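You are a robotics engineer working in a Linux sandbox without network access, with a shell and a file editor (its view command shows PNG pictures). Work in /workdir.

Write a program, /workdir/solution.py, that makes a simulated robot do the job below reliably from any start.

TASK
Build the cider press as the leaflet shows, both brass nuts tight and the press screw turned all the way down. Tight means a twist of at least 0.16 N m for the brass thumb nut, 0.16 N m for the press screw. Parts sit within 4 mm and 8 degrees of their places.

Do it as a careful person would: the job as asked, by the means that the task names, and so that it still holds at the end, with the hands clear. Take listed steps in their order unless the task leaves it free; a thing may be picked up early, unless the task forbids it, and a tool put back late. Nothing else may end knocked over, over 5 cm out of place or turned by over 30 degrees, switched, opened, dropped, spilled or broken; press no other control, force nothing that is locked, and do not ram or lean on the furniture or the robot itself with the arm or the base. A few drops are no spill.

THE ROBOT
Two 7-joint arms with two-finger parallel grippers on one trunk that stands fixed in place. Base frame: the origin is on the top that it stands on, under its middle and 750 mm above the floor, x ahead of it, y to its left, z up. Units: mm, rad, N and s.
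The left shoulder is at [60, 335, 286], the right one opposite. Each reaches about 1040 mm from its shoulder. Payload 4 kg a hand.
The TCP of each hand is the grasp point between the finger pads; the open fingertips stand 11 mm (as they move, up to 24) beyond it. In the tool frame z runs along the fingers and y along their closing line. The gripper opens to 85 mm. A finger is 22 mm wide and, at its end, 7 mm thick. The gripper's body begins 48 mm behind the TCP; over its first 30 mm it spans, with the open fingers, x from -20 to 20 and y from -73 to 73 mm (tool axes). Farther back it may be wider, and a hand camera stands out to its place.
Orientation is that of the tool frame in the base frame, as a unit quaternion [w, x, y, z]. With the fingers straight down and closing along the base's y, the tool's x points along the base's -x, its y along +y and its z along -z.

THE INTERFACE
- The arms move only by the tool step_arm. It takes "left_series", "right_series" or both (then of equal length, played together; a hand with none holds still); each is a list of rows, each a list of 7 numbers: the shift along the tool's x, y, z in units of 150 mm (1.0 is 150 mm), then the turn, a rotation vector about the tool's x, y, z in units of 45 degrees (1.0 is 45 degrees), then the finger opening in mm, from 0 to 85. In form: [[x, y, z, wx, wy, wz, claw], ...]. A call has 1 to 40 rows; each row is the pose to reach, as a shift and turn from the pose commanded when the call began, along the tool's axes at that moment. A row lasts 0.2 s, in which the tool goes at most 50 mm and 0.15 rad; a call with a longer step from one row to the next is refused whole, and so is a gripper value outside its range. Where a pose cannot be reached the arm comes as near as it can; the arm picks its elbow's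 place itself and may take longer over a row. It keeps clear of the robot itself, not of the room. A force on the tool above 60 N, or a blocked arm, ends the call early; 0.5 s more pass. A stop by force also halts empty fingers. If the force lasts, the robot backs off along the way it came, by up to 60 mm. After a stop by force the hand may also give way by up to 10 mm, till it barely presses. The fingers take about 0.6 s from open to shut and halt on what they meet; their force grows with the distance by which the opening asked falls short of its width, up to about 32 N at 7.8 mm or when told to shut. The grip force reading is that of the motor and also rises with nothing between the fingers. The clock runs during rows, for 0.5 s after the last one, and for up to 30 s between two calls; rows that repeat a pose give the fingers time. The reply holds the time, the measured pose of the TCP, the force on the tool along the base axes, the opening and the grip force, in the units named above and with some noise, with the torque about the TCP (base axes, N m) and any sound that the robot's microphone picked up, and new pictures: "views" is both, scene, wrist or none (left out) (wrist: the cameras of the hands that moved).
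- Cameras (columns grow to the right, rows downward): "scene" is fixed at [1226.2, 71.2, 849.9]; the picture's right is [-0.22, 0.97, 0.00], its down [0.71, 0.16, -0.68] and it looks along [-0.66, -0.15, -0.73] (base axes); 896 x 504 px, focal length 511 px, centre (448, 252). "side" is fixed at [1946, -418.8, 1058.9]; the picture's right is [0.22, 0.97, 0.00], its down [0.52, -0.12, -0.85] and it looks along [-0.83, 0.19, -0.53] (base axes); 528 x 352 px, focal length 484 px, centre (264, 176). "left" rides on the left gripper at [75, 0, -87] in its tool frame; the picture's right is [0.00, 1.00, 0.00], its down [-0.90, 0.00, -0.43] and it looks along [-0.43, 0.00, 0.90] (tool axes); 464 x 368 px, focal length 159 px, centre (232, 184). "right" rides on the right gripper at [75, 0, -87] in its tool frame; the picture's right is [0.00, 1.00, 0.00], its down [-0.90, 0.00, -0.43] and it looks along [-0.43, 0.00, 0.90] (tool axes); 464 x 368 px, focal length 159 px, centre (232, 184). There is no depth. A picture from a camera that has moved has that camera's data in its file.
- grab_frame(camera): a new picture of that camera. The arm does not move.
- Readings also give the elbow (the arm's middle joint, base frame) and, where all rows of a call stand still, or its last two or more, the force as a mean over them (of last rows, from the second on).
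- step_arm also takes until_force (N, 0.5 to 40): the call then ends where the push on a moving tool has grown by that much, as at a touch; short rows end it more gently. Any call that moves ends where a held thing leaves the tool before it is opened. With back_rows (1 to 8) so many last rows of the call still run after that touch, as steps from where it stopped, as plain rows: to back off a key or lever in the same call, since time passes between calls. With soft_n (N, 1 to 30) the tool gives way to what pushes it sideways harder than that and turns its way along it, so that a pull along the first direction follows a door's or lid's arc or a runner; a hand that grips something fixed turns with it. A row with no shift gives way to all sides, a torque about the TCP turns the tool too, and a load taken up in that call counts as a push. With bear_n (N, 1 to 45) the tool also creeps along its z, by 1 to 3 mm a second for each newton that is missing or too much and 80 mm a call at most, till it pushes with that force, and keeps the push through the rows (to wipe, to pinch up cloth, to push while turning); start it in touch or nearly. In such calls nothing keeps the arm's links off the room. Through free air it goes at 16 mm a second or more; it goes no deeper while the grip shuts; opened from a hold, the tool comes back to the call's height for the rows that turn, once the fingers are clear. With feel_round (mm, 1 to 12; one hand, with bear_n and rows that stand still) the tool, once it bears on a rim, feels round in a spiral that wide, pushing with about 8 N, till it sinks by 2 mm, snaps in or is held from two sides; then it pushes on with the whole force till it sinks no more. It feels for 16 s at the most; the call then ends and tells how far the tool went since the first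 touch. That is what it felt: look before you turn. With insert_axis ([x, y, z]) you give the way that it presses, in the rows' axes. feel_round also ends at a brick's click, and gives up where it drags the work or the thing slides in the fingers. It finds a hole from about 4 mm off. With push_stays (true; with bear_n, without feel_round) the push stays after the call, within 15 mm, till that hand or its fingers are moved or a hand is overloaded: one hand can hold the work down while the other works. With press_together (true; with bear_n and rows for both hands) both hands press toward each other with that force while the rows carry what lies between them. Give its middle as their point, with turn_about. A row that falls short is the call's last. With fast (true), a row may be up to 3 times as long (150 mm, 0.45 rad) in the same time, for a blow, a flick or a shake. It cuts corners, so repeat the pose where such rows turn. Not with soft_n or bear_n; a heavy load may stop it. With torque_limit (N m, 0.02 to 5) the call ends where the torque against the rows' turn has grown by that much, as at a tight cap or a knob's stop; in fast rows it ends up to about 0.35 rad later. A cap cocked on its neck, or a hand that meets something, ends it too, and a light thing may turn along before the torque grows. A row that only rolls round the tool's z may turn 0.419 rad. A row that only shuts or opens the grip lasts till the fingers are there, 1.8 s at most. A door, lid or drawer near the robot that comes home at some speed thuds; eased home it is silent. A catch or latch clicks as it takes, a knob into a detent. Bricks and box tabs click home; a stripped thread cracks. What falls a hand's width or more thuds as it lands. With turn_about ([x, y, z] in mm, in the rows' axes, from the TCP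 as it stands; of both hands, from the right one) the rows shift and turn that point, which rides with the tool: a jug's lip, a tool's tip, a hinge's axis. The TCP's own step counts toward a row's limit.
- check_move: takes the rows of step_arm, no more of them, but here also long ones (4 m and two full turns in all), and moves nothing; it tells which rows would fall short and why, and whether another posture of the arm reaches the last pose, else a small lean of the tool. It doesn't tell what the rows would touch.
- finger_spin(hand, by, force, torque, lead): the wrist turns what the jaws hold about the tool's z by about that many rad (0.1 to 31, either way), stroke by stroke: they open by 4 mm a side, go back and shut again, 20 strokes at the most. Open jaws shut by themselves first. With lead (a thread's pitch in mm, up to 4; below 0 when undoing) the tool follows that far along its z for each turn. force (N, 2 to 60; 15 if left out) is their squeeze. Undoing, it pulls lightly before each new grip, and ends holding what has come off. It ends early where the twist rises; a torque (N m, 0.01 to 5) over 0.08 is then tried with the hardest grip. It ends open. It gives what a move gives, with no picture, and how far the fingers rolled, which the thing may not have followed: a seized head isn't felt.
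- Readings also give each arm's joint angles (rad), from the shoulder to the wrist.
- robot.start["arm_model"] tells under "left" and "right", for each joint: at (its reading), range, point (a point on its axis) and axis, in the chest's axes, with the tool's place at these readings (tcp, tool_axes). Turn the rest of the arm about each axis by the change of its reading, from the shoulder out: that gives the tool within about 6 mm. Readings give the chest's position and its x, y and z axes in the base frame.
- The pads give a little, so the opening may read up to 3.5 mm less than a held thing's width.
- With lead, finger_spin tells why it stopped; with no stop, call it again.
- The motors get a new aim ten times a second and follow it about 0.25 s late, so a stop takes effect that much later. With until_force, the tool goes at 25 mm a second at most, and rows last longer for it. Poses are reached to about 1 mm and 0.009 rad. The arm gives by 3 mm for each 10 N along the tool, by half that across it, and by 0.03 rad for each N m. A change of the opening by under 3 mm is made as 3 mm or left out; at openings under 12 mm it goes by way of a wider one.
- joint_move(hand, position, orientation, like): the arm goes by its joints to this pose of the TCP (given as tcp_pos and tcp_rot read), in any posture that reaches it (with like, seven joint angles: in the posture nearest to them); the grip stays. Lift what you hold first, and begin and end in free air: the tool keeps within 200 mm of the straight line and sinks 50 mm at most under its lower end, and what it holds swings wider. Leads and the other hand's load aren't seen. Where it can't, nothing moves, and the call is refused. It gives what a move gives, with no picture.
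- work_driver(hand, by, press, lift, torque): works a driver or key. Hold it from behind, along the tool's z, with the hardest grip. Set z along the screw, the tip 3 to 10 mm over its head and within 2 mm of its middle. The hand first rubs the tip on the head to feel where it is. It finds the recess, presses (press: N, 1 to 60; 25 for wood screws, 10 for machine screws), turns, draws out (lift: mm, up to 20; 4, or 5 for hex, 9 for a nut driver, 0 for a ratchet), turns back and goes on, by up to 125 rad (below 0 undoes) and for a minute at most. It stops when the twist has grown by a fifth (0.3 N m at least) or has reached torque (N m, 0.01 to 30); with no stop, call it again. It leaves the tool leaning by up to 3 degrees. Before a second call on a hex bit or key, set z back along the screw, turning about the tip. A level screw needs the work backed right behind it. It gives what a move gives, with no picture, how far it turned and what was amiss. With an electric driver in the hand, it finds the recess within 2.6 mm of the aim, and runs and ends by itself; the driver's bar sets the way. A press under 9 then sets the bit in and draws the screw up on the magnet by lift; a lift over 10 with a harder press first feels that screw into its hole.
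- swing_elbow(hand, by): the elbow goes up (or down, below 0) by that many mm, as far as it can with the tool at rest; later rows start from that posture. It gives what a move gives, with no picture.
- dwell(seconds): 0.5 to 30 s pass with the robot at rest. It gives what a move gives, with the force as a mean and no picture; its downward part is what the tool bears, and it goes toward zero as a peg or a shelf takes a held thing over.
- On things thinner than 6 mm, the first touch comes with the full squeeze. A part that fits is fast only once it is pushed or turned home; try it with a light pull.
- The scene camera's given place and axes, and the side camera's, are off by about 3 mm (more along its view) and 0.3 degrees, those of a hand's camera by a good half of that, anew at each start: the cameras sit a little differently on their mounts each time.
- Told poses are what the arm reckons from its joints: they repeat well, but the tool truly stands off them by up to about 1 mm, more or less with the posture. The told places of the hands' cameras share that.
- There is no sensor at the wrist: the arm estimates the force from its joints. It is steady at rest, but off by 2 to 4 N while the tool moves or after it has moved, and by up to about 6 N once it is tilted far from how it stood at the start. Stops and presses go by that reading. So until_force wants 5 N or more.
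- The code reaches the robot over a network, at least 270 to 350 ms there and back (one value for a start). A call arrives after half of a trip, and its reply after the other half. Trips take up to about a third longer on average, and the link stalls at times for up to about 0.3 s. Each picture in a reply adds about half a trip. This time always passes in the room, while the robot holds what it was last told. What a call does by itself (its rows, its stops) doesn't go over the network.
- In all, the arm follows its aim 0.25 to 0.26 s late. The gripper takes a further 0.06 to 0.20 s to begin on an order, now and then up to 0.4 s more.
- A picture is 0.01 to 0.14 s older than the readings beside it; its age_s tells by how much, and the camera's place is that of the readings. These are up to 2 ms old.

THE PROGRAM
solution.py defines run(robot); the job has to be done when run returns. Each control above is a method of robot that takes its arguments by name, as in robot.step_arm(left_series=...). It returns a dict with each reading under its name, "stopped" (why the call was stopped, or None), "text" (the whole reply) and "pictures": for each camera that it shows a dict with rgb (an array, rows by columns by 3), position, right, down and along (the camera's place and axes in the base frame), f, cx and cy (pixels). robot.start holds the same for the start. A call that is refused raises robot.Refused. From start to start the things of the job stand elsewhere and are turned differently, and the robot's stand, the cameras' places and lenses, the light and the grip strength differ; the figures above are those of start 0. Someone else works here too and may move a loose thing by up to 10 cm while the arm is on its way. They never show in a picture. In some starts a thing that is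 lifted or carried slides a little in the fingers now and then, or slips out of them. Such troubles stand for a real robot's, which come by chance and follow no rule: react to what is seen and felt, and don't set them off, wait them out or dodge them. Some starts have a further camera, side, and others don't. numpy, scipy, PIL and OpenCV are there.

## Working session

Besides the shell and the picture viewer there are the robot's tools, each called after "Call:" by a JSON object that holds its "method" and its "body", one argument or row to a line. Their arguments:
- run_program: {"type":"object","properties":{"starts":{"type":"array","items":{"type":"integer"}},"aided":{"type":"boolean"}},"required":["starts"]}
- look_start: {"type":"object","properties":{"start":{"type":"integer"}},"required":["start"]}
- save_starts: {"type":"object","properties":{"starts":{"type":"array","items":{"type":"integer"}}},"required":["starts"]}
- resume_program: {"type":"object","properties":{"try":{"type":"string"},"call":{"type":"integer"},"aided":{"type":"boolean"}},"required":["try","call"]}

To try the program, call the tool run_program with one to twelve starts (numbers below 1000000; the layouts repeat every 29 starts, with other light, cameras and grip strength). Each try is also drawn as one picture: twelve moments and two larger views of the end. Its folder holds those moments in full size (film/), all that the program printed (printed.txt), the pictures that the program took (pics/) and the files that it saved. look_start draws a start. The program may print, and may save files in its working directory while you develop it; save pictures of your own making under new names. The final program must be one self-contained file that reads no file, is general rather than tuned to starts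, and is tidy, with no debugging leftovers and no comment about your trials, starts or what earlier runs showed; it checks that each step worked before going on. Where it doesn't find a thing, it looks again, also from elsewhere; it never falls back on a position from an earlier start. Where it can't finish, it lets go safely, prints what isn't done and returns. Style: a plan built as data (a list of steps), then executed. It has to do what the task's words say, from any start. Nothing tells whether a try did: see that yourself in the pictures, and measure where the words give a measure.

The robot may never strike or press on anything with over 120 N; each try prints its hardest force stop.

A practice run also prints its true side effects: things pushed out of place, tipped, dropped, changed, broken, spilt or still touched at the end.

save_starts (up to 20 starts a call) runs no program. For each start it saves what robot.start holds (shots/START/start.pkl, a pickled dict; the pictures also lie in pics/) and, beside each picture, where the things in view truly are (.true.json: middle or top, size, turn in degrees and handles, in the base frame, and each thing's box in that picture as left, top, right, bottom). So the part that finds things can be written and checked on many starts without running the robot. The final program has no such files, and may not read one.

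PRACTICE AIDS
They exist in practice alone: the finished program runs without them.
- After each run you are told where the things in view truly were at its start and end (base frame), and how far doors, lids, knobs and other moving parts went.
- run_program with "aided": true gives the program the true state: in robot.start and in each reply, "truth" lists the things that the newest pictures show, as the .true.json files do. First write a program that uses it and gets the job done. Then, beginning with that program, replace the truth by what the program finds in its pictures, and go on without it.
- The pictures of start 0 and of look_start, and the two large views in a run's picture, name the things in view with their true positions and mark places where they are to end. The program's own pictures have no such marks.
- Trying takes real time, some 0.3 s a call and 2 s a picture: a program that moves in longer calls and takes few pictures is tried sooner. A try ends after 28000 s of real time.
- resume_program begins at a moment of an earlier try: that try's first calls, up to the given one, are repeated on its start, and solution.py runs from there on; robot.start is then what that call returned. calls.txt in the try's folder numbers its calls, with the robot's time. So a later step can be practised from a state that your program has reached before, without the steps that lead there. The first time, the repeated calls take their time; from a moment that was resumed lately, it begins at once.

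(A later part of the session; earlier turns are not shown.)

```bash
cd /workdir && cat src/60_find.py; cat src/dev_trace.py src/dev_common.py; cat tmp/dry.py
```

```text
# ---------------------------------------------------------------- finding

MAP_STEP, RELIEF_STEP = 3.5, 1.25
LEANS = [np.eye(4)[None]] + [np.array([turn(circle(lean * DEG, azimuth))
                                       for lean in (-58, -42, -28, -17, -8, 0, 8, 17, 28, 42, 58)])
                             for azimuth in all_round(8)[:4]]
FREE_PLAY = (3, 3, 2, 0.1, 0.1, 0.1)
LEVEL_PLAY = (3, 3, 1e-3, 1e-5, 1e-5, 0.1)
RACK_PLAY = (0.2, 2, 1e-3, 0.003, 0.01, 0.03)
FAINT, FAIR, CLEAR, SURE = 0.22, 0.3, 0.35, 0.55
NEAR, WIDE = 18.0, 120.0
# The kinds that are searched for together, and the support from afar that spares them a closer look.
LOOK_ALIKES = {(HOOP,): CLEAR, (BEAM,): CLEAR, (PLUNGER,): CLEAR, (SCREW,): CLEAR, (NUT, CAP): SURE, (STAVE,): SURE}


def colour_map(views, colour, points, screens=()):
    """How much each point has this colour, as a mean over the views that see it; near views count more."""
    flat = points.reshape(-1, 3)
    total, weight = np.zeros(len(flat)), np.full(len(flat), 0.1)
    for view in views:
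        seen = np.flatnonzero(view.sees(flat, screens))
        sharpness = np.square(view.focal / np.linalg.norm(flat[seen] - view.eye, axis=1))
        total[seen] += sharpness * view.sample(colour, view.project(flat[seen]))
        weight[seen] += sharpness
    return (total / weight).reshape(points.shape[:-1]).astype(np.float32)


def footprint_match(values, points, band):
    """For each cell of the map, how much more the footprint of these points has the colour than its surround."""
    cells = np.round(points[:, :2] / MAP_STEP).astype(int)
    half = np.abs(cells).max() + band + 2
    inside = np.zeros((2 * half + 1,) * 2, bool)
    inside[tuple((cells + half).T)] = True
    inside = ndimage.binary_closing(inside, np.ones((3, 3)))
    around = ndimage.binary_dilation(inside, iterations=band + 1) & ~ndimage.binary_dilation(inside)
    return cv2.filter2D(values, -1, inside / inside.sum() - around / around.sum())


def find_press(views):
    """The rough pose of the press, by the shape of its red tray; None if it is not seen."""
    grid = plane_grid(np.arange(60, 1000, MAP_STEP), np.arange(-520, 560, MAP_STEP))
    red = colour_map(views, "red", grid + 28 * Z)
    tray = skin_of(TRAY, 3)
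    tray = tray[np.hypot(tray[:, 0], tray[:, 1]) > 48]
    best_match, best_pose = 0.4, None
    for yaw in all_round(120):
        match = footprint_match(red, carry(turn(Z * yaw), tray), 4)
        if match.max() > best_match:
            best_match, best_pose = match.max(), shift(grid.reshape(-1, 3)[match.argmax()]) @ turn(Z * yaw)
    return best_pose


def bench_grid(bench):
    return carry(bench.press, plane_grid(np.arange(-500, 580, MAP_STEP), np.arange(-250, 340, MAP_STEP)))


def peaks_of(match, count, least):
    """The cells of the highest separate peaks of the map."""
    cells = np.argwhere((match == ndimage.maximum_filter(match, 9)) & (match > least))
    return [tuple(cell) for cell in cells[np.argsort(-match[tuple(cells.T)])[:count]]]


def find_leaflet(views, bench):
    """The leaflet behind the board, first by the pale strip along its foot; None if it is not seen."""
    grid = carry(bench.press, plane_grid(np.arange(-450, 450, MAP_STEP), np.arange(145, 380, MAP_STEP)))
    pale = colour_map(views, "pale", grid + 5 * Z, bench.screens())
    strip = LEAFLET.skin[LEAFLET.skin[:, 2] < 15]
    yaws = np.arange(-40, 41, 1.5) * DEG
    matches = np.array([footprint_match(pale, carry(turn(Z * yaw) @ LEAFLET_LEAN, strip), 3) for yaw in yaws])
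    views = [view.coarser(carry(bench.press, 200 * Y), 4.0) for view in views]
    for k, row, column in peaks_of(matches, 8, 0.02):
        foot = shift(grid[row, column]) @ frame(bench.press[:3, :3]) @ turn(Z * yaws[k])
        fit = best_of(refine(LEAFLET, foot @ shift(along, -4, 0) @ LEAFLET_LEAN, views, (20, 8, 1, 0.02, 0.002, 0.05),
                             pivot=foot) for along in (-40, -20, 0, 20, 40))
        if fit.support > 0.58:
            return Thing(LEAFLET, fit.pose)
    return None


def find_cloth(views, bench):
    """The largest patch of warm colour off the board, if it is larger than any part; else None."""
    grid = bench_grid(bench)
    warm = colour_map(views, "warm", grid + 25 * Z, bench.screens(bench.cloth)) > 0.4
    patches, _ = ndimage.label(ndimage.binary_opening(warm & (bench.above_ground(grid + 40 * Z) > 39), iterations=2))
    cloth = patches == np.argmax(np.bincount(patches.ravel(), minlength=2)[1:]) + 1
    if cloth.sum() * MAP_STEP ** 2 < 13000:
        return None
    return Thing(Kind("cloth", None, [Round(22, (0, 55), at[:2]) for at in grid[::8, ::8][cloth[::8, ::8]]]), np.eye(4))


def likely_places(kind, views, bench, count):
    """The places where the pictures have most the colour and footprint of this kind, each with how well it matches."""
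    grid = bench_grid(bench)
    maps, best = {}, np.zeros(grid.shape[:2])
    for attitude in kind.attitudes:
        bulk = carry(attitude, kind.skin)
        bulk[:, 2] -= bulk[:, 2].min()
        height = min((17, 35, 58), key=lambda level: abs(5 - carry(attitude, kind.skin)[:, 2].min() - level))
        if height not in maps:
            maps[height] = colour_map(views, kind.colour, grid + height * Z, bench.screens())
        best = np.maximum(best, footprint_match(maps[height], bulk[np.abs(bulk[:, 2] + BOARD_TOP - height) < 25], 3))
    best *= (1 - bench.doubt_of(kind, grid)) ** 2
    if bench.leaflet:
        across, behind, _ = np.moveaxis(carry(inverse(bench.leaflet.pose), grid), -1, 0)
        best[(behind > 0) & (np.abs(across) < 260)] = 0
    if bench.cloth and kind.colour in ("warm", "oak"):
        best[distance_to(bench.cloth.kind.solids, grid) < 25] = 0
    return [(grid[cell], best[cell]) for cell in peaks_of(best, count, 0.12)]


def best_views(views, point, screens, count):
    """The sharpest views that have a free sight of what is round the point."""
    around = point + np.r_[np.eye(3), -np.eye(3)[:2]] * 12
    merits = [np.mean(view.sees(around, screens)) ** 2 / np.linalg.norm(view.eye - point) for view in views]
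    return [views[k] for k in np.argsort(merits)[:-count - 1:-1] if merits[k] > 0]


def resting_poses(kind, place, spread, bench, ignore):
    """The poses in which a part could rest with its core within spread of the place: in each of its attitudes,
    and leaning from these as far as what lies under it lets it sink."""
    stride, middle = 2 + (spread > 40), shift(*place[:2], 0) @ frame(bench.press[:3, :3])
    count = int(spread / RELIEF_STEP / stride)
    margin = int(np.linalg.norm(kind.pith - kind.core, axis=1).max() / RELIEF_STEP) + 1
    ticks = np.arange(-count, count + 1) * stride * RELIEF_STEP
    relief = bench.relief(middle, RELIEF_STEP, count * stride + margin, ignore)
    under = np.lib.stride_tricks.sliding_window_view(relief, (2 * count * stride + 1,) * 2)[..., ::stride, ::stride]
    found = []
    for attitude, leans in itertools.product(kind.attitudes, LEANS):
        points = carry_each(leans @ attitude, kind.pith).astype(np.float32)
        across, along = np.moveaxis(np.round(points[..., :2] / RELIEF_STEP).astype(int) + margin, -1, 0)
        heights = (under[across, along] - points[..., 2, None, None]).max(1) + PITH_DEPTH
        rests = heights == ndimage.minimum_filter1d(heights, 3, axis=0)
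        rests[[0, len(leans) // 2, -1]] &= len(leans) == 1
        lean, i, j = np.nonzero(rests)
        poses = leans[lean] @ attitude
        poses[:, :3, 3] += np.c_[ticks[i], ticks[j], heights[rests]]
        found.append((middle @ poses).astype(np.float32))
    return np.concatenate(found)


def best_poses(kind, poses, views, count):
    """Those of the poses that the views bear out best, each well apart from the better ones."""
    for stride, most in ((6, len(poses) // 20 + 300), (1, 2000)):
        poses = poses[np.argsort(-likeness(kind, poses, views, stride))[:most]]
    marks = carry_each(poses, kind.bounds.middle + np.diag(kind.bounds.half))
    while count and len(poses):
        yield shift(poses[0, :3, 3]) @ turn(untwist(poses[0])[3:])
        same = carry_each(poses[0] @ kind.twins, kind.bounds.middle + np.diag(kind.bounds.half))
        apart = np.linalg.norm(marks[:, None] - same, axis=-1).max(-1).min(-1) > 3 + kind.size / 10
        poses, marks, count = poses[apart], marks[apart], count - 1


def levelled(fit, bench):
    """The fit's pose set flat on the ground under it, if it is nearly so and there is room for that; else None."""
    kind, core = fit.kind, carry(fit.pose, fit.kind.core)
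    axes = fit.pose[:3, :3].T[0 if kind is STAVE else 2:]
    up = max(np.r_[axes, -axes], key=lambda axis: axis[2])
    level = swing(up, Z) @ frame(fit.pose[:3, :3]) @ shift(-kind.core)
    ground = BOARD_TOP * (core[2] - bench.above_ground(core) > BOARD_TOP - 0.01)
    level = shift(*core[:2], ground - carry(level, kind.skin)[:, 2].min()) @ level
    near = angle_between(up, Z) < 12 * DEG and abs(carry(level, kind.core)[2] - core[2]) < 4
    return level if near and bench.above_ground(carry(level, kind.skin)).min() > -1 else None


def refit(kind, pose, views, bench, ignore):
    """The fit of a part that has not changed its height or tilt."""
    return refine(kind, pose, views, LEVEL_PLAY, bench.screens(ignore))


def is_still_there(thing, views, bench):
    """Whether the views bear out a known thing. Among the rack's many edges, a stave is told by its colour."""
    if bench.rack_place(thing.kind, thing.pose) is None:
        close = best_views(views, thing.top, bench.screens(thing), 4)
        return refit(thing.kind, thing.pose, close, bench, thing).support > FAINT
    line = carry(thing.pose, np.arange(45, 85, 4)[:, None] * Z)
    sides = [view for view in views if view.sees(line).all() and angle_between(view.eye - line[-1], Z) > 15 * DEG]
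    return not sides or np.mean([view.sample("warm", view.project(line)) for view in sides]) > 0.45


def colour_share(fit, views, screens):
    """How much of what the views should show of the part has its colour."""
    kind, values = fit.kind, [np.zeros(1)]
    for view in views:
        eye = carry(inverse(fit.pose), view.eye)
        points = carry(fit.pose, kind.skin[~hidden_by(kind.solids, kind.skin, eye, -0.2)])
        values.append(view.sample(kind.colour, view.project(points))[view.sees(points, screens)])
    return np.concatenate(values).mean()


def credit(fit, views, bench, ignore):
    """How far a fit is to be believed. A stave's straight edges match much else, so its ends have to show too,
    unless the rack hides its foot."""
    kind = fit.kind
    if kind is STAVE and bench.rack_place(kind, fit.pose) is None:
        return ramp(likeness(kind, fit.pose[None], views)[0], 0.1, 0.36)
    coloured = ramp(colour_share(fit, views, bench.screens(ignore)), 0, 0.5 if kind is STAVE else 0.3)
    return coloured * (1 - bench.doubt_of(kind, carry(fit.pose, kind.core)))


def locate(kind, place, views, bench, known=None, spread=NEAR):
    """The best fit of a part whose core lies about over this place, in any way that it can lie there.
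    Known is the thing that it is taken to be, if any."""
    screens = bench.screens(known)
    top = np.r_[place[:2], max(place[2], BOARD_TOP + kind.bounds.high[2])]
    views = best_views(views, top, screens, 4) if len(views) > 4 else views
    rough_views = [view.coarser(place, 1.8) for view in views]
    trials = list(best_poses(kind, resting_poses(kind, place, spread, bench, known), rough_views, int(5 + spread / 5)))
    fits = [Fit(kind, trials[0], 0.0)]
    for pose in trials + ([known.pose] if known and known.kind is kind else []):
        pose = refine(kind, pose, rough_views, FREE_PLAY, screens, reaches=(4, 3)).pose
        fit = refine(kind, pose, views, FREE_PLAY, screens)
        racked, level = bench.rack_place(kind, fit.pose), levelled(fit, bench)
        if racked is not None:
            fit = refine(kind, racked, views, RACK_PLAY, screens)
        elif level is not None:
            fit = best_of([refit(kind, level, views, bench, known), fit._replace(support=0.7 * fit.support)])
        skin = carry(fit.pose, kind.skin)
        sunk = max(-bench.above_ground(skin).min(), 0)
        lower = skin[np.argsort(skin[:, 2])[:len(skin) * 3 // 4]]
        if sunk < 3 and bench.room(np.insert(lower, 3, 0, 1), known) > -5.5:
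            fits.append(Fit(kind, shift(0, 0, sunk) @ fit.pose, fit.support * credit(fit, views, bench, known)))
    return best_of(fits)
T0 = time.time()
CUR = {}
def desc(kind, pose):
    B = CUR["b"].bench
    c = carry(inverse(B.press) @ pose, kind.core); ax = (inverse(B.press) @ pose)[:3]
    return "%s(%.1f,%.1f,%.1f t%.0f a%.0f y%.1f)" % (kind.name, *c, np.arccos(np.clip(ax[2, 2], -1, 1)) / DEG, heading(ax[:, 2]) / DEG, heading(ax[:, 0]) / DEG)
def state():
    b = CUR["b"]; B = b.bench; L = b.arm.load
    ts = lambda l: [(t.kind.name, t.pose.copy()) for t in l]
    return dict(press=B.press, loose=ts(B.loose), seated=ts(B.seated), leaflet=B.leaflet.pose if B.leaflet else None, side=b.arm.side,
                load=(L.kind.name, L.pose, L.width, L.origin) if L else None, step=b.to_do[0].title if b.to_do else "", call=b.robot.n, truth=b.robot.truth,
                lost=ts(B.lost), mounts=[a.mount for a in b.arms], left=len(b.to_do))
def wrap(owner, name, after=None, before=None):
    get, put = (owner.__getitem__, owner.__setitem__) if isinstance(owner, dict) else (lambda n: getattr(owner, n), lambda n, f: setattr(owner, n, f))
    old = get(name)
    def new(*a, **k):
        pre = before(*a, **k) if before else None
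        t = time.time()
        out = old(*a, **k)
        if after: after(out, pre, time.time() - t, *a, **k)
        return out
    put(name, new)
import sys
G = globals()
def caller():
    f = sys._getframe(2)
    while f.f_code.co_name in ("new", "<lambda>", "<genexpr>", "<listcomp>", "look_at", "on_refine", "look", "best_of", "refit", "look_round", "on_locate", "on_share", "is_still_there"): f = f.f_back
    return f.f_code.co_name
wrap(Arm, "look", lambda v, p, t, arm, press: keep(caller(), v, **state()) if caller() not in ("calibrate", "place", "check_seat") or CUR.get("all") else None)
wrap(Worker, "room_views", lambda vs, p, t, w: [keep("room", v, **state()) for v in vs])
wrap(Worker, "calibrate", lambda o, p, t, w: log("FIT", w.arm.side, untwist(w.bench.press) * [1,1,1,1,1,1000], untwist(w.arm.mount) * [1,1,1,1000,1000,1000]))
def on_survey(o, p, t, w, *a):
    B = w.bench
    log("STOCK %.0fs" % t, sum(x.kind is STAVE for x in B.loose), " ".join(desc(x.kind, x.pose) for x in B.loose if B.rack_place(x.kind, x.pose) is None), "leaflet", bool(B.leaflet), "cloth", bool(B.cloth))
wrap(Worker, "survey", on_survey)



def on_locate(f, p, t, kind, place, views, *a, **k):
    log("  locate", caller(), len(views), desc(kind, f.pose), "%.2f %.1fs" % (f.support, t))
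wrap(G, "locate", on_locate)
def on_refine(f, p, t, kind, pose, views, *a, **k):
    c = caller()
    if c in ("take_hold", "see_load", "see_guide", "see_seated"):
        fr = CUR["b"].arm.pose if c in ("take_hold", "see_load") else CUR["b"].bench.press
        d = carry(f.pose, kind.core) - carry(pose, kind.core); r = untwist(f.pose @ inverse(pose))[3:] / DEG
        log("  %s %s sup %.2f d" % (c, kind.name, f.support), fr[:3, :3].T @ d, fr[:3, :3].T @ r, len(views))
wrap(G, "refine", on_refine)
def on_sieve(o, p, t, views, press, *a):
    if caller() == "see_guide": log("  sieve", rel(press, o[0])[[0, 1, 5]] if o else None)
wrap(G, "fit_sieve", on_sieve)
def on_plan(tr, p, t, thing, goals, *a, **k):
    if thing not in CUR["b"].bench.loose + CUR["b"].bench.seated: return
    if not tr: return log("  plan none %.1fs" % t, len(goals))
    pk, pl = thing.pose @ tr.grasp, tr.goal @ tr.grasp
    tip = carry(tr.grasp, (0, 0, fingertip(tr.width)))
    log("  plan %s w%.0f tip" % (tr.arm.side, tr.width), tip, "lean %.0f/%.0f" % (angle_between(pk[:3, 2], -Z) / DEG, angle_between(pl[:3, 2], -Z) / DEG), "ease %.2f/%.2f" % (tr.arm.ease(pk), tr.arm.ease(pl)), "->", desc(thing.kind, tr.goal), "%.1fs" % t)
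wrap(G, "plan_transfer", on_plan)
wrap(Builder, "take_hold", lambda o, p, t, b, *a: log("  width %.1f" % b.arm.width))
def on_feel(o, p, t, arm, stop, *a):
    log("  feel", "touch" if o else "free", rel(CUR["b"].bench.press, arm.pose @ arm.load.pose if arm.load else arm.pose)[:3], "left %.1f" % (arm.pose[2, 3] - stop[2, 3]), "F", arm.reply[arm.side + "_force"])
wrap(Arm, "feel", on_feel)
def on_follow(o, p, t, arm, reply, wanted=None):
    if wanted is not None:
        e = untwist(inverse(wanted) @ arm.pose)
        if np.abs(e[:3]).max() > 1.5 or np.abs(e[3:]).max() > .02: log("    off", e[:3], e[3:] * 1000, arm.joints)
wrap(Arm, "follow", on_follow)
for name in ("place", "tighten"):
    wrap(Builder, name, before=lambda b, step: log("== %s  #%d %.0fs" % (step.title, b.robot.n, time.time() - T0)))
wrap(G, "plan_drag", lambda o, p, t, thing, *a: log("  drag", o and (o[0].side, CUR["b"].bench.press[:3, :3].T @ o[2][:3, 3]), "%.0fs" % t))
def before_cruise(arm, poses):
    P = np.array(poses); e = arm.ease(P); r = CUR["b"].bench.room(arm.body(P, max(arm.width, arm.opening), arm.load))
    if e.min() < min(e[0], 0) - 0.15 or r < 0.3: log("    route h%.0f ease %.2f room %.1f" % (P[:, 2, 3].max(), e.min(), r))
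wrap(Arm, "cruise", before=before_cruise)
SAG = []
def before_lift(arm):
    p = arm.posture(arm.pose); sag = p.elbow[2] - arm.elbow[2]; B = CUR["b"].bench; gap = 999
    if B.leaflet: gap = distance_to(LEAFLET.solids, carry(inverse(B.leaflet.pose), np.r_[np.linspace(arm.shoulder, arm.elbow, 30), np.linspace(arm.elbow, p.wrist, 20)])).min()
    SAG.append((sag, gap, abs(arm.joints[4]), abs(arm.joints[5]), abs(arm.joints[6])))
    if sag > 70 or gap < 62: log("    sag %.0f gap %.0f" % (sag, gap), arm.joints)
wrap(Arm, "lift_elbow", before=before_lift)
_print = print
def print(*a): _print(*a); log("!!", *a)
def run(robot):
    robot = Proxy(robot)
    b = CUR["b"] = Builder(robot, make_plan())
    try:
        trial(b)
        print("Not done: " + "; ".join(step.title for step in b.to_do[:2]) if b.to_do else "The press is built.")
    except Exception as e:
        log(traceback.format_exc()); _print("CRASH", repr(e)[:200])
    finally:
        S = np.array(SAG or [[0] * 5]); log("END #%d %.0fs" % (robot.n, time.time() - T0), "legs %d lifts %d" % (len(S), (S[:, 0] > 15).sum()), "max", S.max(0), "min", S.min(0)); dump()
def trial(b): b.build()

import pickle, time
np.set_printoptions(precision=2, suppress=True, linewidth=200)
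LOG = open("log.txt", "w", buffering=1)
import builtins, traceback
def log(*a): builtins.print(*a, file=LOG)
VF = open("views.pkl", "wb")
def keep(tag, v, **k):
    pickle.dump(dict(tag=tag, told=v.told, pose=v.pose, rgb=v.rgb, hand=v.hand, f=v.focal, **k), VF); VF.flush(); return v
def dump():
    import resource
    r = resource.getrusage(resource.RUSAGE_SELF); log("cpu %.0fs mem %.0f MB" % (r.ru_utime + r.ru_stime, r.ru_maxrss / 1024))
cv2.setNumThreads(1)
READINGS = ("time_s", "left_", "right_", "chest ")
class Proxy:
    def __init__(self, robot, first=0):
        self.r, self.n, self.Refused = robot, first, robot.Refused
        self.start = dict(robot.start)
        self.truth = self.start.get("truth")
    def __getattr__(self, name):
        def call(**k):
            out = getattr(self.r, name)(**k)
            self.n += 1
            if out.get("pictures"): self.truth = out.get("truth")
            extra = [l for l in out["text"].split("\n") if l and not l.startswith(READINGS) and "joints allow" not in l and "stops so far" not in l and "changed by as much" not in l and "hardest press" not in l and l != "taken" and "push on" not in l]
            if extra: log("   #%d %s t=%s" % (self.n, name, out.get("time_s")), " | ".join(extra)[:420])
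            return out
        return call
def rel(press, pose): return untwist(inverse(press) @ pose) * [1,1,1,1/DEG,1/DEG,1/DEG]
# dry run of planning and routes with an ideal arm and perfect sight
from scene import *
import types
class Refused(Exception): pass
r.Refused=Refused
STAT=[]
class DV:
    def __init__(s,pose): s.eye=carry(pose,CAMERA_PLACE)
def j5(arm,poses):
    p=arm.posture(poses); out=p.wrist-arm.shoulder; n=unit(np.cross(Z,out)); d=np.cross(n,unit(p.wrist-p.elbow)); t=poses[...,:3,2]
    return np.arctan2((t*n).sum(-1),(t*d).sum(-1))
def play(self,poses,views="none",**o):
    P=np.array([self.aim]+list(poses)); p=self.posture(P)
    e=self.ease(P); b=CUR['b']
    roll=np.unwrap(p.roll); a5=np.unwrap(j5(self,P))
    room=b.bench.room(self.body(P,self.opening,self.load)) if CUR.get('travel') else 99
    er=b.bench.room(self.body(P[[0,-1]],self.opening,self.load)) if CUR.get('travel') else 99
    STAT.append(dict(endroom=er,step=CUR.get('title'),side=self.side,travel=CUR.get('travel'),ease=e.min(),ends=min(e[0],e[-1]),bend=p.bend.min(),j5=np.abs(a5).max(),j7=np.abs(roll).max(),lean=p.lean.min(),length=p.length.max(),room=room,rows=len(P),
        rate=max(np.abs(np.diff(roll)).max(),np.abs(np.diff(a5)).max())))
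    put(self,P[-1]); self.width=self.load.width if self.load else CUR.get('w') if self.opening==0 and CUR.get('w') else self.opening
    self.elbow=self.posture(self.pose).elbow
    return False
Arm.play=play; Arm.look=lambda self,press: DV(self.pose); Arm.is_tangled=lambda s: False; Arm.lift_elbow=lambda s: None
CUR={}
_travel=Worker.travel
def travel(self,goal):
    CUR['travel']=True; t=time.time()
    try: _travel(self,goal)
    finally: CUR['travel']=False; CUR['t']=CUR.get('t',0)+time.time()-t
Worker.travel=travel
G=globals()
import dv,tv,scene
def setall(n,f):
    for m in (dv,tv,scene): setattr(m,n,f)
    G[n]=f
setall('locate',lambda kind,place,views,bench,known=None,**k: Fit(kind,known.pose,0.6 if kind is known.kind else 0.1))
setall('refit',lambda kind,pose,*a: Fit(kind,pose,0.6))
Builder.see_load=lambda s,v: None; Builder.see_guide=lambda s,k,v: np.eye(4); Builder.check_seat=lambda s,t: None
def work_in(s,goal,low): s.arm.creep(goal@inverse(s.arm.load.pose)); return True
Builder.work_in=work_in
_th=Builder.take_hold
def take_hold(s,thing,tr):
    CUR['w']=tr.width; CUR.setdefault('plans',[]).append(re.sub(r'\.\d| y[-\d.]+','',desc(s.bench,thing))+' %s w%.0f z%.1f %.0f/%.0f e%.2f/%.2f'%(tr.arm.side[0],tr.width,carry(tr.grasp,(0,0,fingertip(tr.width)))[2],angle_between((thing.pose@tr.grasp)[:3,2],-Z)/DEG,angle_between((tr.goal@tr.grasp)[:3,2],-Z)/DEG,tr.arm.ease(thing.pose@tr.grasp),tr.arm.ease(tr.goal@tr.grasp)))
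    try: _th(s,thing,tr)
    finally: CUR['w']=None
Builder.take_hold=take_hold
_drag=Builder.drag
def drag(s,thing,arm,hand,step): CUR['plans'].append(re.sub(r'\.\d| y[-\d.]+','',desc(s.bench,thing))+' DRAG%.0f'%np.linalg.norm(step[:3,3])); _drag(s,thing,arm,hand,step)
Builder.drag=drag
def builder(B):
    b=CUR['b']=Builder(r,plan); b.bench=B
    for a in b.arms: put(a,a.home); a.opening=a.width=24.
    return b
def bad(s): return s['ease']<min(s['ends'],0)-0.15 or s['room']<min(0.5,s['endroom']-.5) or s['j5']>2.3 or s['j7']>2.95 or s['bend']<0.25
def show(s): print('     BAD',' '.join('%s %.2f'%(k,s[k]) for k in 'travel ease ends bend j5 j7 lean length room endroom'.split()))
def do(b,step,verbose=True):
    CUR['title']=step.title; CUR['plans']=[]; n=len(STAT); t=time.time(); ok=True
    try: b.place(step)
    except Trouble as e: print('   TROUBLE',step.title,e,desc(b.bench,CUR['only']) if 'only' in CUR else ''); ok=False
    B=[s for s in STAT[n:] if bad(s)]
    if verbose or B or not ok: print('  ',' > '.join(CUR['plans']),'%.0fs'%(time.time()-t))
    for s in B: show(s)
    return ok,len(B),len(CUR['plans'])
def random_screw(B,rng):
    th=[t for t in B.loose if t.kind is SCREW][0]
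    while True:
        x,y=rng.uniform(-260,150),rng.uniform(-200,200)
        z=34 if -150<y<128 else 25
        pose=B.press@spot((x,y,z),rng.uniform(0,7))@turn(Y*90*DEG)@turn(Z*30*DEG)@shift(-SCREW.core)
        if B.room(np.insert(carry(pose,SCREW.skin),3,0,1),th)>-0.8 and B.room_beside(np.insert(carry(pose,SCREW.skin),3,0,1),th,9)>2: th.pose=pose; return
if __name__=='__main__':
    if sys.argv[1]=='all':
        for run in RUNS[int(sys.argv[2]):int(sys.argv[3])]:
            b=builder(stock(run)); print(run)
            for step in plan:
                if isinstance(step,Place): do(b,step,step.kind is not STAVE)
    if sys.argv[1]=='screw':
        res=[]
        for seed in range(int(sys.argv[2]),int(sys.argv[3])):
            rng=np.random.default_rng(seed); B=stock(RUNS[seed%len(RUNS)]); step=upto(B,'put the screw')
            if seed>=len(RUNS): random_screw(B,rng)
            b=builder(B); print(seed,end=''); res.append(do(b,step))
        res=np.array(res); print('ok',res[:,0].mean(),'bad',(res[:,1]>0).mean(),'moves',res[:,2].mean())
    if sys.argv[1]=='drop':
        kind=KINDS[sys.argv[2]]; res=[]
        for seed in range(int(sys.argv[3]),int(sys.argv[4])):
            rng=np.random.default_rng(seed); B=stock(RUNS[seed%len(RUNS)])
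            steps=[s for s in plan if isinstance(s,Place) and s.kind is kind]; step=upto(B,steps[rng.integers(len(steps))].title)
            th=[t for t in B.loose if t.kind is kind][0]
            while True:
                x,y=rng.uniform(-330,400),rng.uniform(-200,190)
                lies=[np.eye(4)]*(kind is not STAVE)+kind.on_side+([shift(0,0,15.5)@turn(X*np.pi)] if kind is NUT else [])
                lie=lies[rng.integers(len(lies))]
                pose=B.press@spot((x,y,9 if -156<y<134 else 0),rng.uniform(0,7))@lie
                sk=np.insert(carry(pose,kind.skin),3,0,1)
                if B.room(sk,th)>-0.8 and B.room_beside(sk,th,9)>0.5: th.pose=pose; break
            B.loose.sort(key=lambda t:t is not th)
            b=builder(B); print(seed,end=''); CUR['only']=th; res.append(do(b,step))
        res=np.array(res); print('ok',res[:,0].mean(),'bad',(res[:,1]>0).mean(),'moves',res[:,2].mean())
    print('travel cpu',CUR.get('t'))
```

```bash
cd /workdir && ls runs/028_start18 && wc runs/028_start18/log.txt; grep -il leant runs/02[78]*/*.txt
```

```text
calls.txt
film.png
log.txt
printed.txt
solution.py
  337  3607 21400 runs/028_start18/log.txt
```

```bash
cd /workdir && cat runs/028_start18/printed.txt; grep -n "== put the screw" runs/028_start18/log.txt; awk '/== put the screw/{f=1} f' runs/028_start18/log.txt | cut -c1-260 | head -50
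```

```text
put the screw into the beam: the screw slipped out of the fingers
put the screw into the beam: the left arm fell short of its pose
put the screw into the beam: no screw was found
put the screw into the beam: no screw was found
put the screw into the beam: the left arm fell short of its pose
put the screw into the beam: no screw was found
put the screw into the beam: no screw was found
put the screw into the beam: no screw was found
put the screw into the beam: no screw was found
put the screw into the beam: no screw was found
Not done: put the screw into the beam; turn the screw down
201:== put the screw into the beam  #402 2604s
231:== put the screw into the beam  #545 3158s
246:== put the screw into the beam  #633 3475s
272:== put the screw into the beam  #786 4022s
288:== put the screw into the beam  #867 4341s
302:== put the screw into the beam  #958 4689s
318:== put the screw into the beam  #1045 5021s
333:== put the screw into the beam  #1135 5348s
== put the screw into the beam  #402 2604s
  locate examine 2 screw(-222.3,-139.2,33.9 t89 a145 y-126.0) 0.53 2.9s
  plan left w54 tip [ 6.49 -3.75 48.64] lean 42/47 ease 1.00/1.00 -> screw(0.0,0.0,198.0 t0 a0 y-135.0) 0.2s
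  take_hold screw sup 0.52 d [-0.19  0.03  0.17] [-0.87  0.01 -0.96] 1
  width 54.8
   #416 step_arm t=1404.2 heard: thud | stopped in row 5 (left hand): the held thing left the tool; the commanded pose is now the measured one
!! put the screw into the beam: the screw slipped out of the fingers
   #417 step_arm t=1407.0 heard: thud
    off [-0.73 -0.21 -1.72] [-2.96  2.69  2.54] [-0.01  0.46 -0.2   1.38 -0.01  1.16  0.62]
  locate leads 4 screw(-101.0,-37.4,133.5 t68 a-146 y-67.9) 0.08 57.8s
  locate leads 9 screw(-370.0,347.8,27.0 t65 a-66 y-75.7) 0.29 1.7s
  locate leads 9 screw(301.5,268.0,62.0 t0 a0 y-0.0) 0.00 1.4s
  locate leads 9 screw(508.0,166.5,76.0 t0 a0 y-0.0) 0.00 1.3s
  locate leads 9 screw(-286.2,355.7,26.7 t65 a-128 y-61.8) 0.19 2.1s
  locate leads 9 screw(34.2,38.8,138.9 t49 a-62 y-43.6) 0.07 2.7s
   #460 step_arm t=1524.3 left hand out of reach, approached as far as the arm can: row 3 (row 3: the arm would meet the robot's body; short by 4.0 mm and 0.087 rad)
    off [  0.45   3.6  -22.25] [188.31 360.91 820.38] [ 1.21  0.39 -0.21  2.07 -0.31  0.79 -0.34]
!! put the screw into the beam: the left arm fell short of its pose
  locate leads 4 screw(-105.6,-220.4,26.6 t90 a32 y121.7) 0.12 63.0s
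  locate leads 9 screw(-398.5,320.5,53.0 t0 a0 y-0.0) 0.00 1.4s
  locate leads 9 screw(376.9,169.6,56.3 t40 a-122 y-117.0) 0.13 2.2s
  locate leads 9 screw(-360.0,292.5,53.0 t0 a0 y-0.0) 0.00 1.6s
  locate leads 9 screw(-277.5,304.0,24.9 t85 a-40 y41.5) 0.00 1.6s
  locate leads 9 screw(501.0,145.5,62.0 t0 a0 y-0.0) 0.00 1.2s
  locate look_closer 3 screw(371.4,160.7,48.5 t29 a177 y3.4) 0.03 3.9s
  locate look_closer 3 screw(-382.1,357.5,27.7 t117 a122 y-101.1) 0.16 2.7s
  locate look_closer 3 screw(-355.8,328.4,26.3 t83 a-42 y30.9) 0.16 2.7s
  locate look_closer 3 screw(-299.5,303.6,30.0 t93 a-46 y47.1) 0.14 2.5s
  locate look_closer 3 screw(518.4,158.8,57.1 t14 a-47 y-6.9) 0.01 3.4s
STOCK 316s 0  leaflet True cloth True
== put the screw into the beam  #545 3158s
!! put the screw into the beam: no screw was found
    off [-1.52  0.06  0.84] [ 1.41 -4.24 -2.83] [ 0.    0.75 -0.1   1.06  0.08  1.33  1.48]
  locate leads 4 screw(-104.6,-29.2,111.7 t89 a180 y-107.1) 0.10 53.6s
  locate leads 9 screw(-384.5,320.5,53.0 t0 a0 y-0.0) 0.00 1.1s
  locate leads 9 screw(333.0,257.5,62.0 t0 a0 y-0.0) 0.00 1.4s
  locate leads 9 screw(370.7,256.7,80.7 t66 a-123 y-54.6) 0.02 1.8s
  locate leads 9 screw(332.7,277.5,24.7 t87 a-19 y66.0) 0.01 3.0s
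  locate leads 9 screw(370.2,129.8,36.9 t121 a-90 y119.7) 0.07 3.3s
  locate look_closer 3 screw(-381.0,324.8,24.7 t88 a-127 y-41.1) 0.19 2.9s
  locate look_closer 3 screw(374.6,142.3,61.9 t93 a-90 y8.1) 0.07 3.7s
  locate look_closer 3 screw(354.7,260.1,79.1 t65 a120 y171.5) 0.04 3.5s
  locate look_closer 3 screw(369.5,293.7,80.0 t69 a-145 y-92.2) 0.03 3.7s
  locate look_closer 3 screw(340.7,293.1,64.7 t98 a152 y-99.4) 0.02 4.1s
STOCK 312s 0  leaflet True cloth True
== put the screw into the beam  #633 3475s
!! put the screw into the beam: no screw was found
  locate leads 4 screw(-101.0,-37.7,133.6 t67 a-144 y-67.7) 0.07 58.1s
  locate leads 9 screw(-395.0,320.5,53.0 t0 a0 y-0.0) 0.00 1.6s
  locate leads 9 screw(-9.5,42.1,138.0 t68 a143 y-168.6) 0.02 5.7s
```

```bash
cd /workdir && for d in runs/02[1-8]_*; do if grep -q "== put the screw" $d/log.txt 2>/dev/null; then echo "--- $d"; awk '/== put the screw/{f=1} /== turn the screw/{f=0} f' $d/log.txt | grep -E "plan (left|right)|width|!!|see_load|thud" | cut -c1-170 | awk '!/see_load/ || NR%2==0' | head -14; fi; done
```

```text
--- runs/021_start0
  plan left w54 tip [ 3.51 -2.02 50.17] lean 49/40 ease 1.00/1.00 -> screw(0.0,0.0,199.0 t0 a0 y45.0) 2.2s
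  width 54.7
!! put the screw into the beam: the left arm was stopped: stopped in row 9 (left hand): the arm was blocked (upper arm on something outside); the commanded pose is now th
!! put the screw into the beam: it found no way there; nothing moved
!! put the screw into the beam: it found no way there; nothing moved
!! put the screw into the beam: it found no way there; nothing moved
!! Not done: put the screw into the beam; turn the screw down
--- runs/021_start1
  plan right w54 tip [ 5.97 -3.45 49.21] lean 41/50 ease 1.00/1.00 -> screw(0.0,0.0,199.0 t0 a0 y-30.0) 0.1s
  width 54.7
--- runs/021_start2
  plan right w54 tip [ 5.97 -3.45 49.21] lean 40/50 ease 1.00/1.00 -> screw(0.0,0.0,199.0 t0 a0 y90.0) 0.4s
  width 54.9
--- runs/022_start0
  plan left w54 tip [ 4.72 -2.73 51.85] lean 8/60 ease 1.00/1.00 -> screw(0.0,0.0,199.0 t0 a0 y-135.0) 1.1s
  width 54.7
!! the screw slipped out of the fingers
!! The press is built.
--- runs/022_start2
  plan right w54 tip [ 5.97 -3.45 49.21] lean 39/50 ease 1.00/1.00 -> screw(0.0,0.0,199.0 t0 a0 y-60.0) 0.4s
!! the right arm was stopped: stopped in row 5 (right hand): the force on the tool changed by as much as was asked; the commanded pose now lies on the row's line, as far 
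!! The press is built.
--- runs/022_start3
  plan right w54 tip [ 5.01 -2.89 48.11] lean 51/40 ease 1.00/1.00 -> screw(0.0,0.0,199.0 t0 a0 y-60.0) 0.1s
  width 54.8
   #327 step_arm t=891.6 heard: thud
!! the screw slipped out of the fingers
!! The press is built.
--- runs/022_start5
!! the left arm fell short of its pose
!! The press is built.
--- runs/022_start8
  plan right w54 tip [ 5.97 -3.45 49.21] lean 26/50 ease 0.86/0.97 -> screw(0.0,0.0,199.0 t0 a0 y120.0) 0.1s
  width 54.8
   #333 step_arm t=923.1 heard: thud
   #334 step_arm t=924.8 heard: thud, thud
!! the screw slipped out of the fingers
!! The press is built.
--- runs/023_start58
  plan left w54 tip [ 3.09 -1.79 47.67] lean 50/40 ease 1.00/1.00 -> screw(0.0,0.0,198.0 t0 a0 y-150.0) 1.1s
  width 54.8
!! put the screw into the beam: the left arm fell short of its pose
!! put the screw into the beam: the left arm finds no way home
!! put the screw into the beam: the left arm finds no way home
!! put the screw into the beam: the left arm finds no way home
!! put the screw into the beam: the left arm finds no way home
!! put the screw into the beam: the left arm finds no way home
!! let go: the left arm finds no way home
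!! take the hand away: the left arm finds no way home
!! Not done: put the screw into the beam; turn the screw down
--- runs/023_start62
  plan left w49 tip [ 2.   -3.46 50.13] lean 27/60 ease 1.00/1.00 -> screw(0.0,0.0,198.0 t0 a0 y-105.0) 0.5s
  width 49.3
  see_load screw sup 0.40 d [-0.21 -0.03  0.  ] [ 0.  -1.7 -0. ] 1
--- runs/023_start64
  plan left w18 tip [-13.2    8.97  55.  ] lean 10/10 ease 1.00/1.00 -> screw(240.0,15.0,33.4 t90 a121 y-148.9) 1.3s
  width 18.0
  see_load screw sup 0.52 d [-0.66 -0.04  0.  ] [ 0.   -0.06  0.  ] 1
  plan left w54 tip [ 6.49 -3.75 48.64] lean 43/47 ease 0.80/1.00 -> screw(0.0,0.0,198.0 t0 a0 y-135.0) 0.1s
  width 55.1
  see_load screw sup 0.28 d [ 0.04 -0.08  0.  ] [-0.    0.01  0.  ] 1
--- runs/023_start65
  plan left w49 tip [ 0. -0. 46.] lean 0/0 ease 1.00/1.00 -> screw(0.0,0.0,198.0 t0 a0 y-0.0) 0.2s
  width 49.9
  see_load screw sup 0.27 d [0.47 0.   0.  ] [-0.    0.24  0.  ] 1
--- runs/023_start67
  plan right w54 tip [ 8.23 -4.75 50.13] lean 28/60 ease 1.00/1.00 -> screw(0.0,0.0,198.0 t0 a0 y-60.0) 0.5s
  width 54.7
  see_load screw sup 0.29 d [ 0.01  0.27 -0.01] [ 0.   -0.17 -0.  ] 1
--- runs/023_start68
  plan left w49 tip [ 0.54 -0.93 47.67] lean 55/40 ease 1.00/1.00 -> screw(0.0,0.0,198.0 t0 a0 y-120.0) 0.9s
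  width 49.7
  see_load screw sup 0.45 d [-0.18 -0.1   0.  ] [ 0.    0.08 -0.  ] 1
--- runs/027_start11
  plan left w49 tip [ 0. -0. 46.] lean 0/0 ease 1.00/1.00 -> screw(0.0,0.0,198.0 t0 a0 y0.0) 0.2s
  width 50.1
  see_load screw sup 0.39 d [-0.09 -0.01  0.  ] [-0.    0.33  0.  ] 1
--- runs/027_start12
  plan left w18 tip [-11.95   8.82  55.  ] lean 20/40 ease 1.00/0.75 -> screw(250.0,-50.0,33.4 t90 a-0 y-90.0) 0.4s
  plan left w18 tip [-11.95   8.82  55.  ] lean 20/20 ease 1.00/0.69 -> screw(250.0,30.0,33.4 t90 a-0 y90.0) 0.6s
  plan left w18 tip [-13.2    6.66  55.  ] lean 20/40 ease 1.00/1.00 -> screw(310.0,-10.0,33.4 t90 a-0 y-90.0) 0.5s
  plan left w18 tip [-11.95   8.82  55.  ] lean 20/40 ease 1.00/0.81 -> screw(310.0,70.0,33.4 t90 a-0 y-90.0) 0.5s
  plan right w18 tip [ 1.17 12.91 55.  ] lean 50/50 ease 0.92/0.18 -> screw(230.0,-70.0,33.4 t90 a30 y120.0) 0.9s
  plan left w18 tip [-17.06 -16.24  55.  ] lean 6/6 ease 1.00/0.98 -> screw(250.0,10.0,33.4 t90 a30 y120.0) 1.5s
  plan left w18 tip [-11.95   8.82  55.  ] lean 20/20 ease 1.00/0.44 -> screw(290.0,70.0,33.4 t90 a30 y120.0) 1.1s
  plan left w18 tip [-17.12 -17.39  55.  ] lean 1/0 ease 1.00/0.67 -> screw(330.0,10.0,33.4 t90 a30 y120.0) 0.8s
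  plan right w49 tip [ 1.8  -3.12 57.  ] lean 30/30 ease 0.67/0.59 -> screw(230.0,-70.0,33.4 t90 a60 y150.0) 1.3s
  plan right w18 tip [ 1.66 14.76 55.  ] lean 40/40 ease 1.00/0.96 -> screw(230.0,10.0,33.4 t90 a60 y150.0) 2.1s
  plan left w18 tip [-11.95   8.82  55.  ] lean 20/20 ease 1.00/0.69 -> screw(270.0,70.0,33.4 t90 a60 y150.0) 1.5s
  plan right w18 tip [-1.33 12.91 55.  ] lean 50/50 ease 0.95/0.84 -> screw(290.0,-30.0,33.4 t90 a60 y150.0) 1.2s
  plan left w18 tip [-13.2    6.66  55.  ] lean 20/20 ease 1.00/1.00 -> screw(210.0,90.0,33.4 t90 a90 y180.0) 1.1s
  plan left w18 tip [-13.2    6.66  55.  ] lean 20/40 ease 1.00/1.00 -> screw(230.0,-70.0,33.4 t90 a90 y-0.0) 1.1s
--- runs/027_start13
  plan left w49 tip [ 2.25 -3.9  48.64] lean 49/47 ease 1.00/1.00 -> screw(0.0,0.0,198.0 t0 a0 y60.0) 0.5s
  width 49.3
  see_load screw sup 0.27 d [-0.03 -0.03  0.  ] [-0.   -0.27  0.  ] 1
--- runs/027_start19
  plan left w54 tip [12.99 -7.5  57.  ] lean 1/0 ease 0.77/0.94 -> screw(250.0,-50.0,33.4 t90 a0 y90.0) 0.2s
  plan left w54 tip [10.52 -6.08 51.23] lean 14/15 ease 1.00/0.72 -> screw(250.0,30.0,33.4 t90 a0 y90.0) 0.1s
  plan left w54 tip [12.99 -7.5  57.  ] lean 1/0 ease 0.77/0.97 -> screw(310.0,-10.0,33.4 t90 a0 y90.0) 0.2s
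  plan left w54 tip [10.52 -6.08 51.23] lean 14/15 ease 1.00/0.54 -> screw(310.0,70.0,33.4 t90 a0 y90.0) 0.1s
  plan left w54 tip [10.52 -6.08 51.23] lean 14/15 ease 1.00/0.93 -> screw(250.0,-50.0,33.4 t90 a30 y120.0) 0.1s
  plan left w54 tip [10.52 -6.08 51.23] lean 14/15 ease 1.00/1.00 -> screw(250.0,30.0,33.4 t90 a30 y120.0) 0.1s
  plan left w54 tip [10.52 -6.08 51.23] lean 14/15 ease 1.00/0.81 -> screw(310.0,-10.0,33.4 t90 a30 y120.0) 0.1s
  plan left w54 tip [10.52 -6.08 51.23] lean 14/15 ease 1.00/1.00 -> screw(310.0,70.0,33.4 t90 a30 y120.0) 0.1s
  plan left w54 tip [10.52 -6.08 51.23] lean 14/15 ease 1.00/1.00 -> screw(230.0,-50.0,33.4 t90 a60 y150.0) 0.1s
  plan left w54 tip [10.52 -6.08 51.23] lean 14/15 ease 1.00/1.00 -> screw(230.0,30.0,33.4 t90 a60 y150.0) 0.1s
  plan left w54 tip [10.52 -6.08 51.23] lean 14/15 ease 1.00/1.00 -> screw(290.0,-10.0,33.4 t90 a60 y150.0) 0.1s
  plan left w54 tip [10.52 -6.08 51.23] lean 14/15 ease 1.00/1.00 -> screw(290.0,70.0,33.4 t90 a60 y150.0) 0.1s
  plan left w54 tip [10.52 -6.08 51.23] lean 14/15 ease 1.00/1.00 -> screw(230.0,-50.0,33.4 t90 a90 y180.0) 0.1s
  plan left w54 tip [10.52 -6.08 51.23] lean 14/15 ease 1.00/0.75 -> screw(230.0,30.0,33.4 t90 a90 y180.0) 0.1s
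--- runs/027_start23
  plan left w49 tip [ 0. -0. 46.] lean 0/0 ease 1.00/1.00 -> screw(0.0,0.0,198.0 t0 a0 y-0.0) 0.2s
  width 50.1
  see_load screw sup 0.39 d [0.39 0.05 0.  ] [-0.   0.4 -0. ] 1
--- runs/027_start75
  plan left w18 tip [-11.95   8.82  55.  ] lean 19/40 ease 0.85/0.50 -> screw(250.0,-50.0,33.4 t90 a-0 y-90.0) 0.5s
  plan left w18 tip [-12.12   7.    55.  ] lean 1/0 ease 1.00/0.26 -> screw(250.0,30.0,33.4 t90 a-0 y90.0) 0.3s
  plan left w18 tip [-12.12   7.    55.  ] lean 1/0 ease 1.00/0.35 -> screw(310.0,-10.0,33.4 t90 a-0 y90.0) 0.2s
  plan left w18 tip [-12.12   7.    55.  ] lean 1/0 ease 1.00/0.51 -> screw(310.0,70.0,33.4 t90 a-0 y90.0) 0.2s
  plan right w18 tip [-12.12   7.    55.  ] lean 1/60 ease 0.69/1.00 -> screw(250.0,-50.0,33.4 t90 a30 y-60.0) 0.5s
  plan right w18 tip [-4.33 12.91 55.  ] lean 51/50 ease 1.00/0.60 -> screw(250.0,30.0,33.4 t90 a30 y120.0) 1.4s
  plan left w18 tip [-10.6    7.47  55.  ] lean 9/10 ease 0.15/0.03 -> screw(310.0,-10.0,33.4 t90 a30 y120.0) 0.7s
  plan left w18 tip [-13.2    8.97  55.  ] lean 9/10 ease 0.15/1.00 -> screw(310.0,70.0,33.4 t90 a30 y120.0) 0.9s
  plan left w18 tip [-12.12   7.    55.  ] lean 1/0 ease 1.00/0.25 -> screw(230.0,-50.0,33.4 t90 a60 y150.0) 0.9s
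  plan right w49 tip [ 1.8  -3.12 57.  ] lean 31/30 ease 1.00/1.00 -> screw(230.0,30.0,33.4 t90 a60 y150.0) 0.6s
  plan right w18 tip [ 1.17 12.91 55.  ] lean 51/50 ease 1.00/0.58 -> screw(290.0,-10.0,33.4 t90 a60 y150.0) 1.1s
  plan right w18 tip [-12.12   7.    55.  ] lean 1/60 ease 0.69/0.35 -> screw(290.0,70.0,33.4 t90 a60 y-30.0) 1.4s
  plan left w18 tip [-12.12   7.    55.  ] lean 1/0 ease 1.00/1.00 -> screw(210.0,90.0,33.4 t90 a90 y180.0) 0.1s
  plan left w18 tip [-12.12   7.    55.  ] lean 1/0 ease 1.00/1.00 -> screw(230.0,-50.0,33.4 t90 a90 y180.0) 0.1s
--- runs/028_start14
  plan right w54 tip [ 8.23 -4.75 50.13] lean 29/60 ease 0.45/1.00 -> screw(0.0,0.0,198.0 t0 a0 y-60.0) 0.5s
  width 54.7
  see_load screw sup 0.41 d [0.36 0.03 0.07] [ 0.   -1.46  0.  ] 1
--- runs/028_start15
  plan left w18 tip [-12.12   7.    55.  ] lean 1/0 ease 1.00/1.00 -> screw(250.0,-50.0,33.4 t90 a-0 y90.0) 0.1s
  plan left w18 tip [-12.12   7.    55.  ] lean 1/0 ease 1.00/1.00 -> screw(250.0,30.0,33.4 t90 a-0 y90.0) 0.1s
  plan left w18 tip [-12.12   7.    55.  ] lean 1/0 ease 1.00/1.00 -> screw(310.0,-10.0,33.4 t90 a-0 y90.0) 0.1s
  plan left w18 tip [-12.12   7.    55.  ] lean 1/0 ease 1.00/1.00 -> screw(310.0,70.0,33.4 t90 a-0 y90.0) 0.1s
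  plan left w18 tip [-12.12   7.    55.  ] lean 1/0 ease 1.00/1.00 -> screw(230.0,-70.0,33.4 t90 a30 y120.0) 0.1s
  plan left w18 tip [-12.12   7.    55.  ] lean 1/0 ease 1.00/1.00 -> screw(250.0,10.0,33.4 t90 a30 y120.0) 0.2s
  plan left w18 tip [-12.12   7.    55.  ] lean 1/0 ease 1.00/1.00 -> screw(290.0,70.0,33.4 t90 a30 y120.0) 0.4s
  plan left w18 tip [-12.12   7.    55.  ] lean 1/0 ease 1.00/1.00 -> screw(330.0,10.0,33.4 t90 a30 y120.0) 0.1s
  plan left w18 tip [-12.12   7.    55.  ] lean 1/0 ease 1.00/1.00 -> screw(230.0,-70.0,33.4 t90 a60 y150.0) 0.4s
  plan left w18 tip [-12.12   7.    55.  ] lean 1/0 ease 1.00/1.00 -> screw(230.0,10.0,33.4 t90 a60 y150.0) 0.2s
  plan left w18 tip [-12.12   7.    55.  ] lean 1/0 ease 1.00/1.00 -> screw(270.0,70.0,33.4 t90 a60 y150.0) 0.2s
  plan left w18 tip [-12.12   7.    55.  ] lean 1/0 ease 1.00/1.00 -> screw(290.0,-30.0,33.4 t90 a60 y150.0) 0.3s
  plan left w18 tip [-12.12   7.    55.  ] lean 1/0 ease 1.00/1.00 -> screw(210.0,90.0,33.4 t90 a90 y180.0) 0.1s
  plan left w18 tip [-12.12   7.    55.  ] lean 1/0 ease 1.00/1.00 -> screw(230.0,-70.0,33.4 t90 a90 y180.0) 0.1s
--- runs/028_start16
  plan right w54 tip [ 6.49 -3.75 48.64] lean 44/47 ease 1.00/1.00 -> screw(0.0,0.0,198.0 t0 a0 y-60.0) 0.2s
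  width 54.3
  see_load screw sup 0.45 d [-0.15  0.09 -0.  ] [-0.   -0.03  0.  ] 1
--- runs/028_start18
  plan left w54 tip [ 6.49 -3.75 48.64] lean 42/47 ease 1.00/1.00 -> screw(0.0,0.0,198.0 t0 a0 y-135.0) 0.2s
  width 54.8
   #416 step_arm t=1404.2 heard: thud | stopped in row 5 (left hand): the held thing left the tool; the commanded pose is now the measured one
!! put the screw into the beam: the screw slipped out of the fingers
   #417 step_arm t=1407.0 heard: thud
!! put the screw into the beam: the left arm fell short of its pose
!! put the screw into the beam: no screw was found
!! put the screw into the beam: no screw was found
!! put the screw into the beam: the left arm fell short of its pose
!! put the screw into the beam: no screw was found
!! put the screw into the beam: no screw was found
!! put the screw into the beam: no screw was found
!! put the screw into the beam: no screw was found
!! put the screw into the beam: no screw was found
--- runs/028_start20
  plan right w54 tip [ 7.39 -4.27 49.5 ] lean 37/54 ease 0.82/0.90 -> screw(0.0,0.0,198.0 t0 a0 y-60.0) 0.3s
  width 55.1
  see_load screw sup 0.38 d [ 0.4   0.25 -0.01] [ 0.   -0.18  0.  ] 1
--- runs/028_start26
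  plan right w54 tip [ 6.49 -3.75 48.64] lean 44/47 ease 1.00/1.00 -> screw(0.0,0.0,198.0 t0 a0 y-60.0) 0.5s
  width 54.8
  see_load screw sup 0.37 d [0.23 0.11 0.  ] [0.   0.09 0.  ] 1
```

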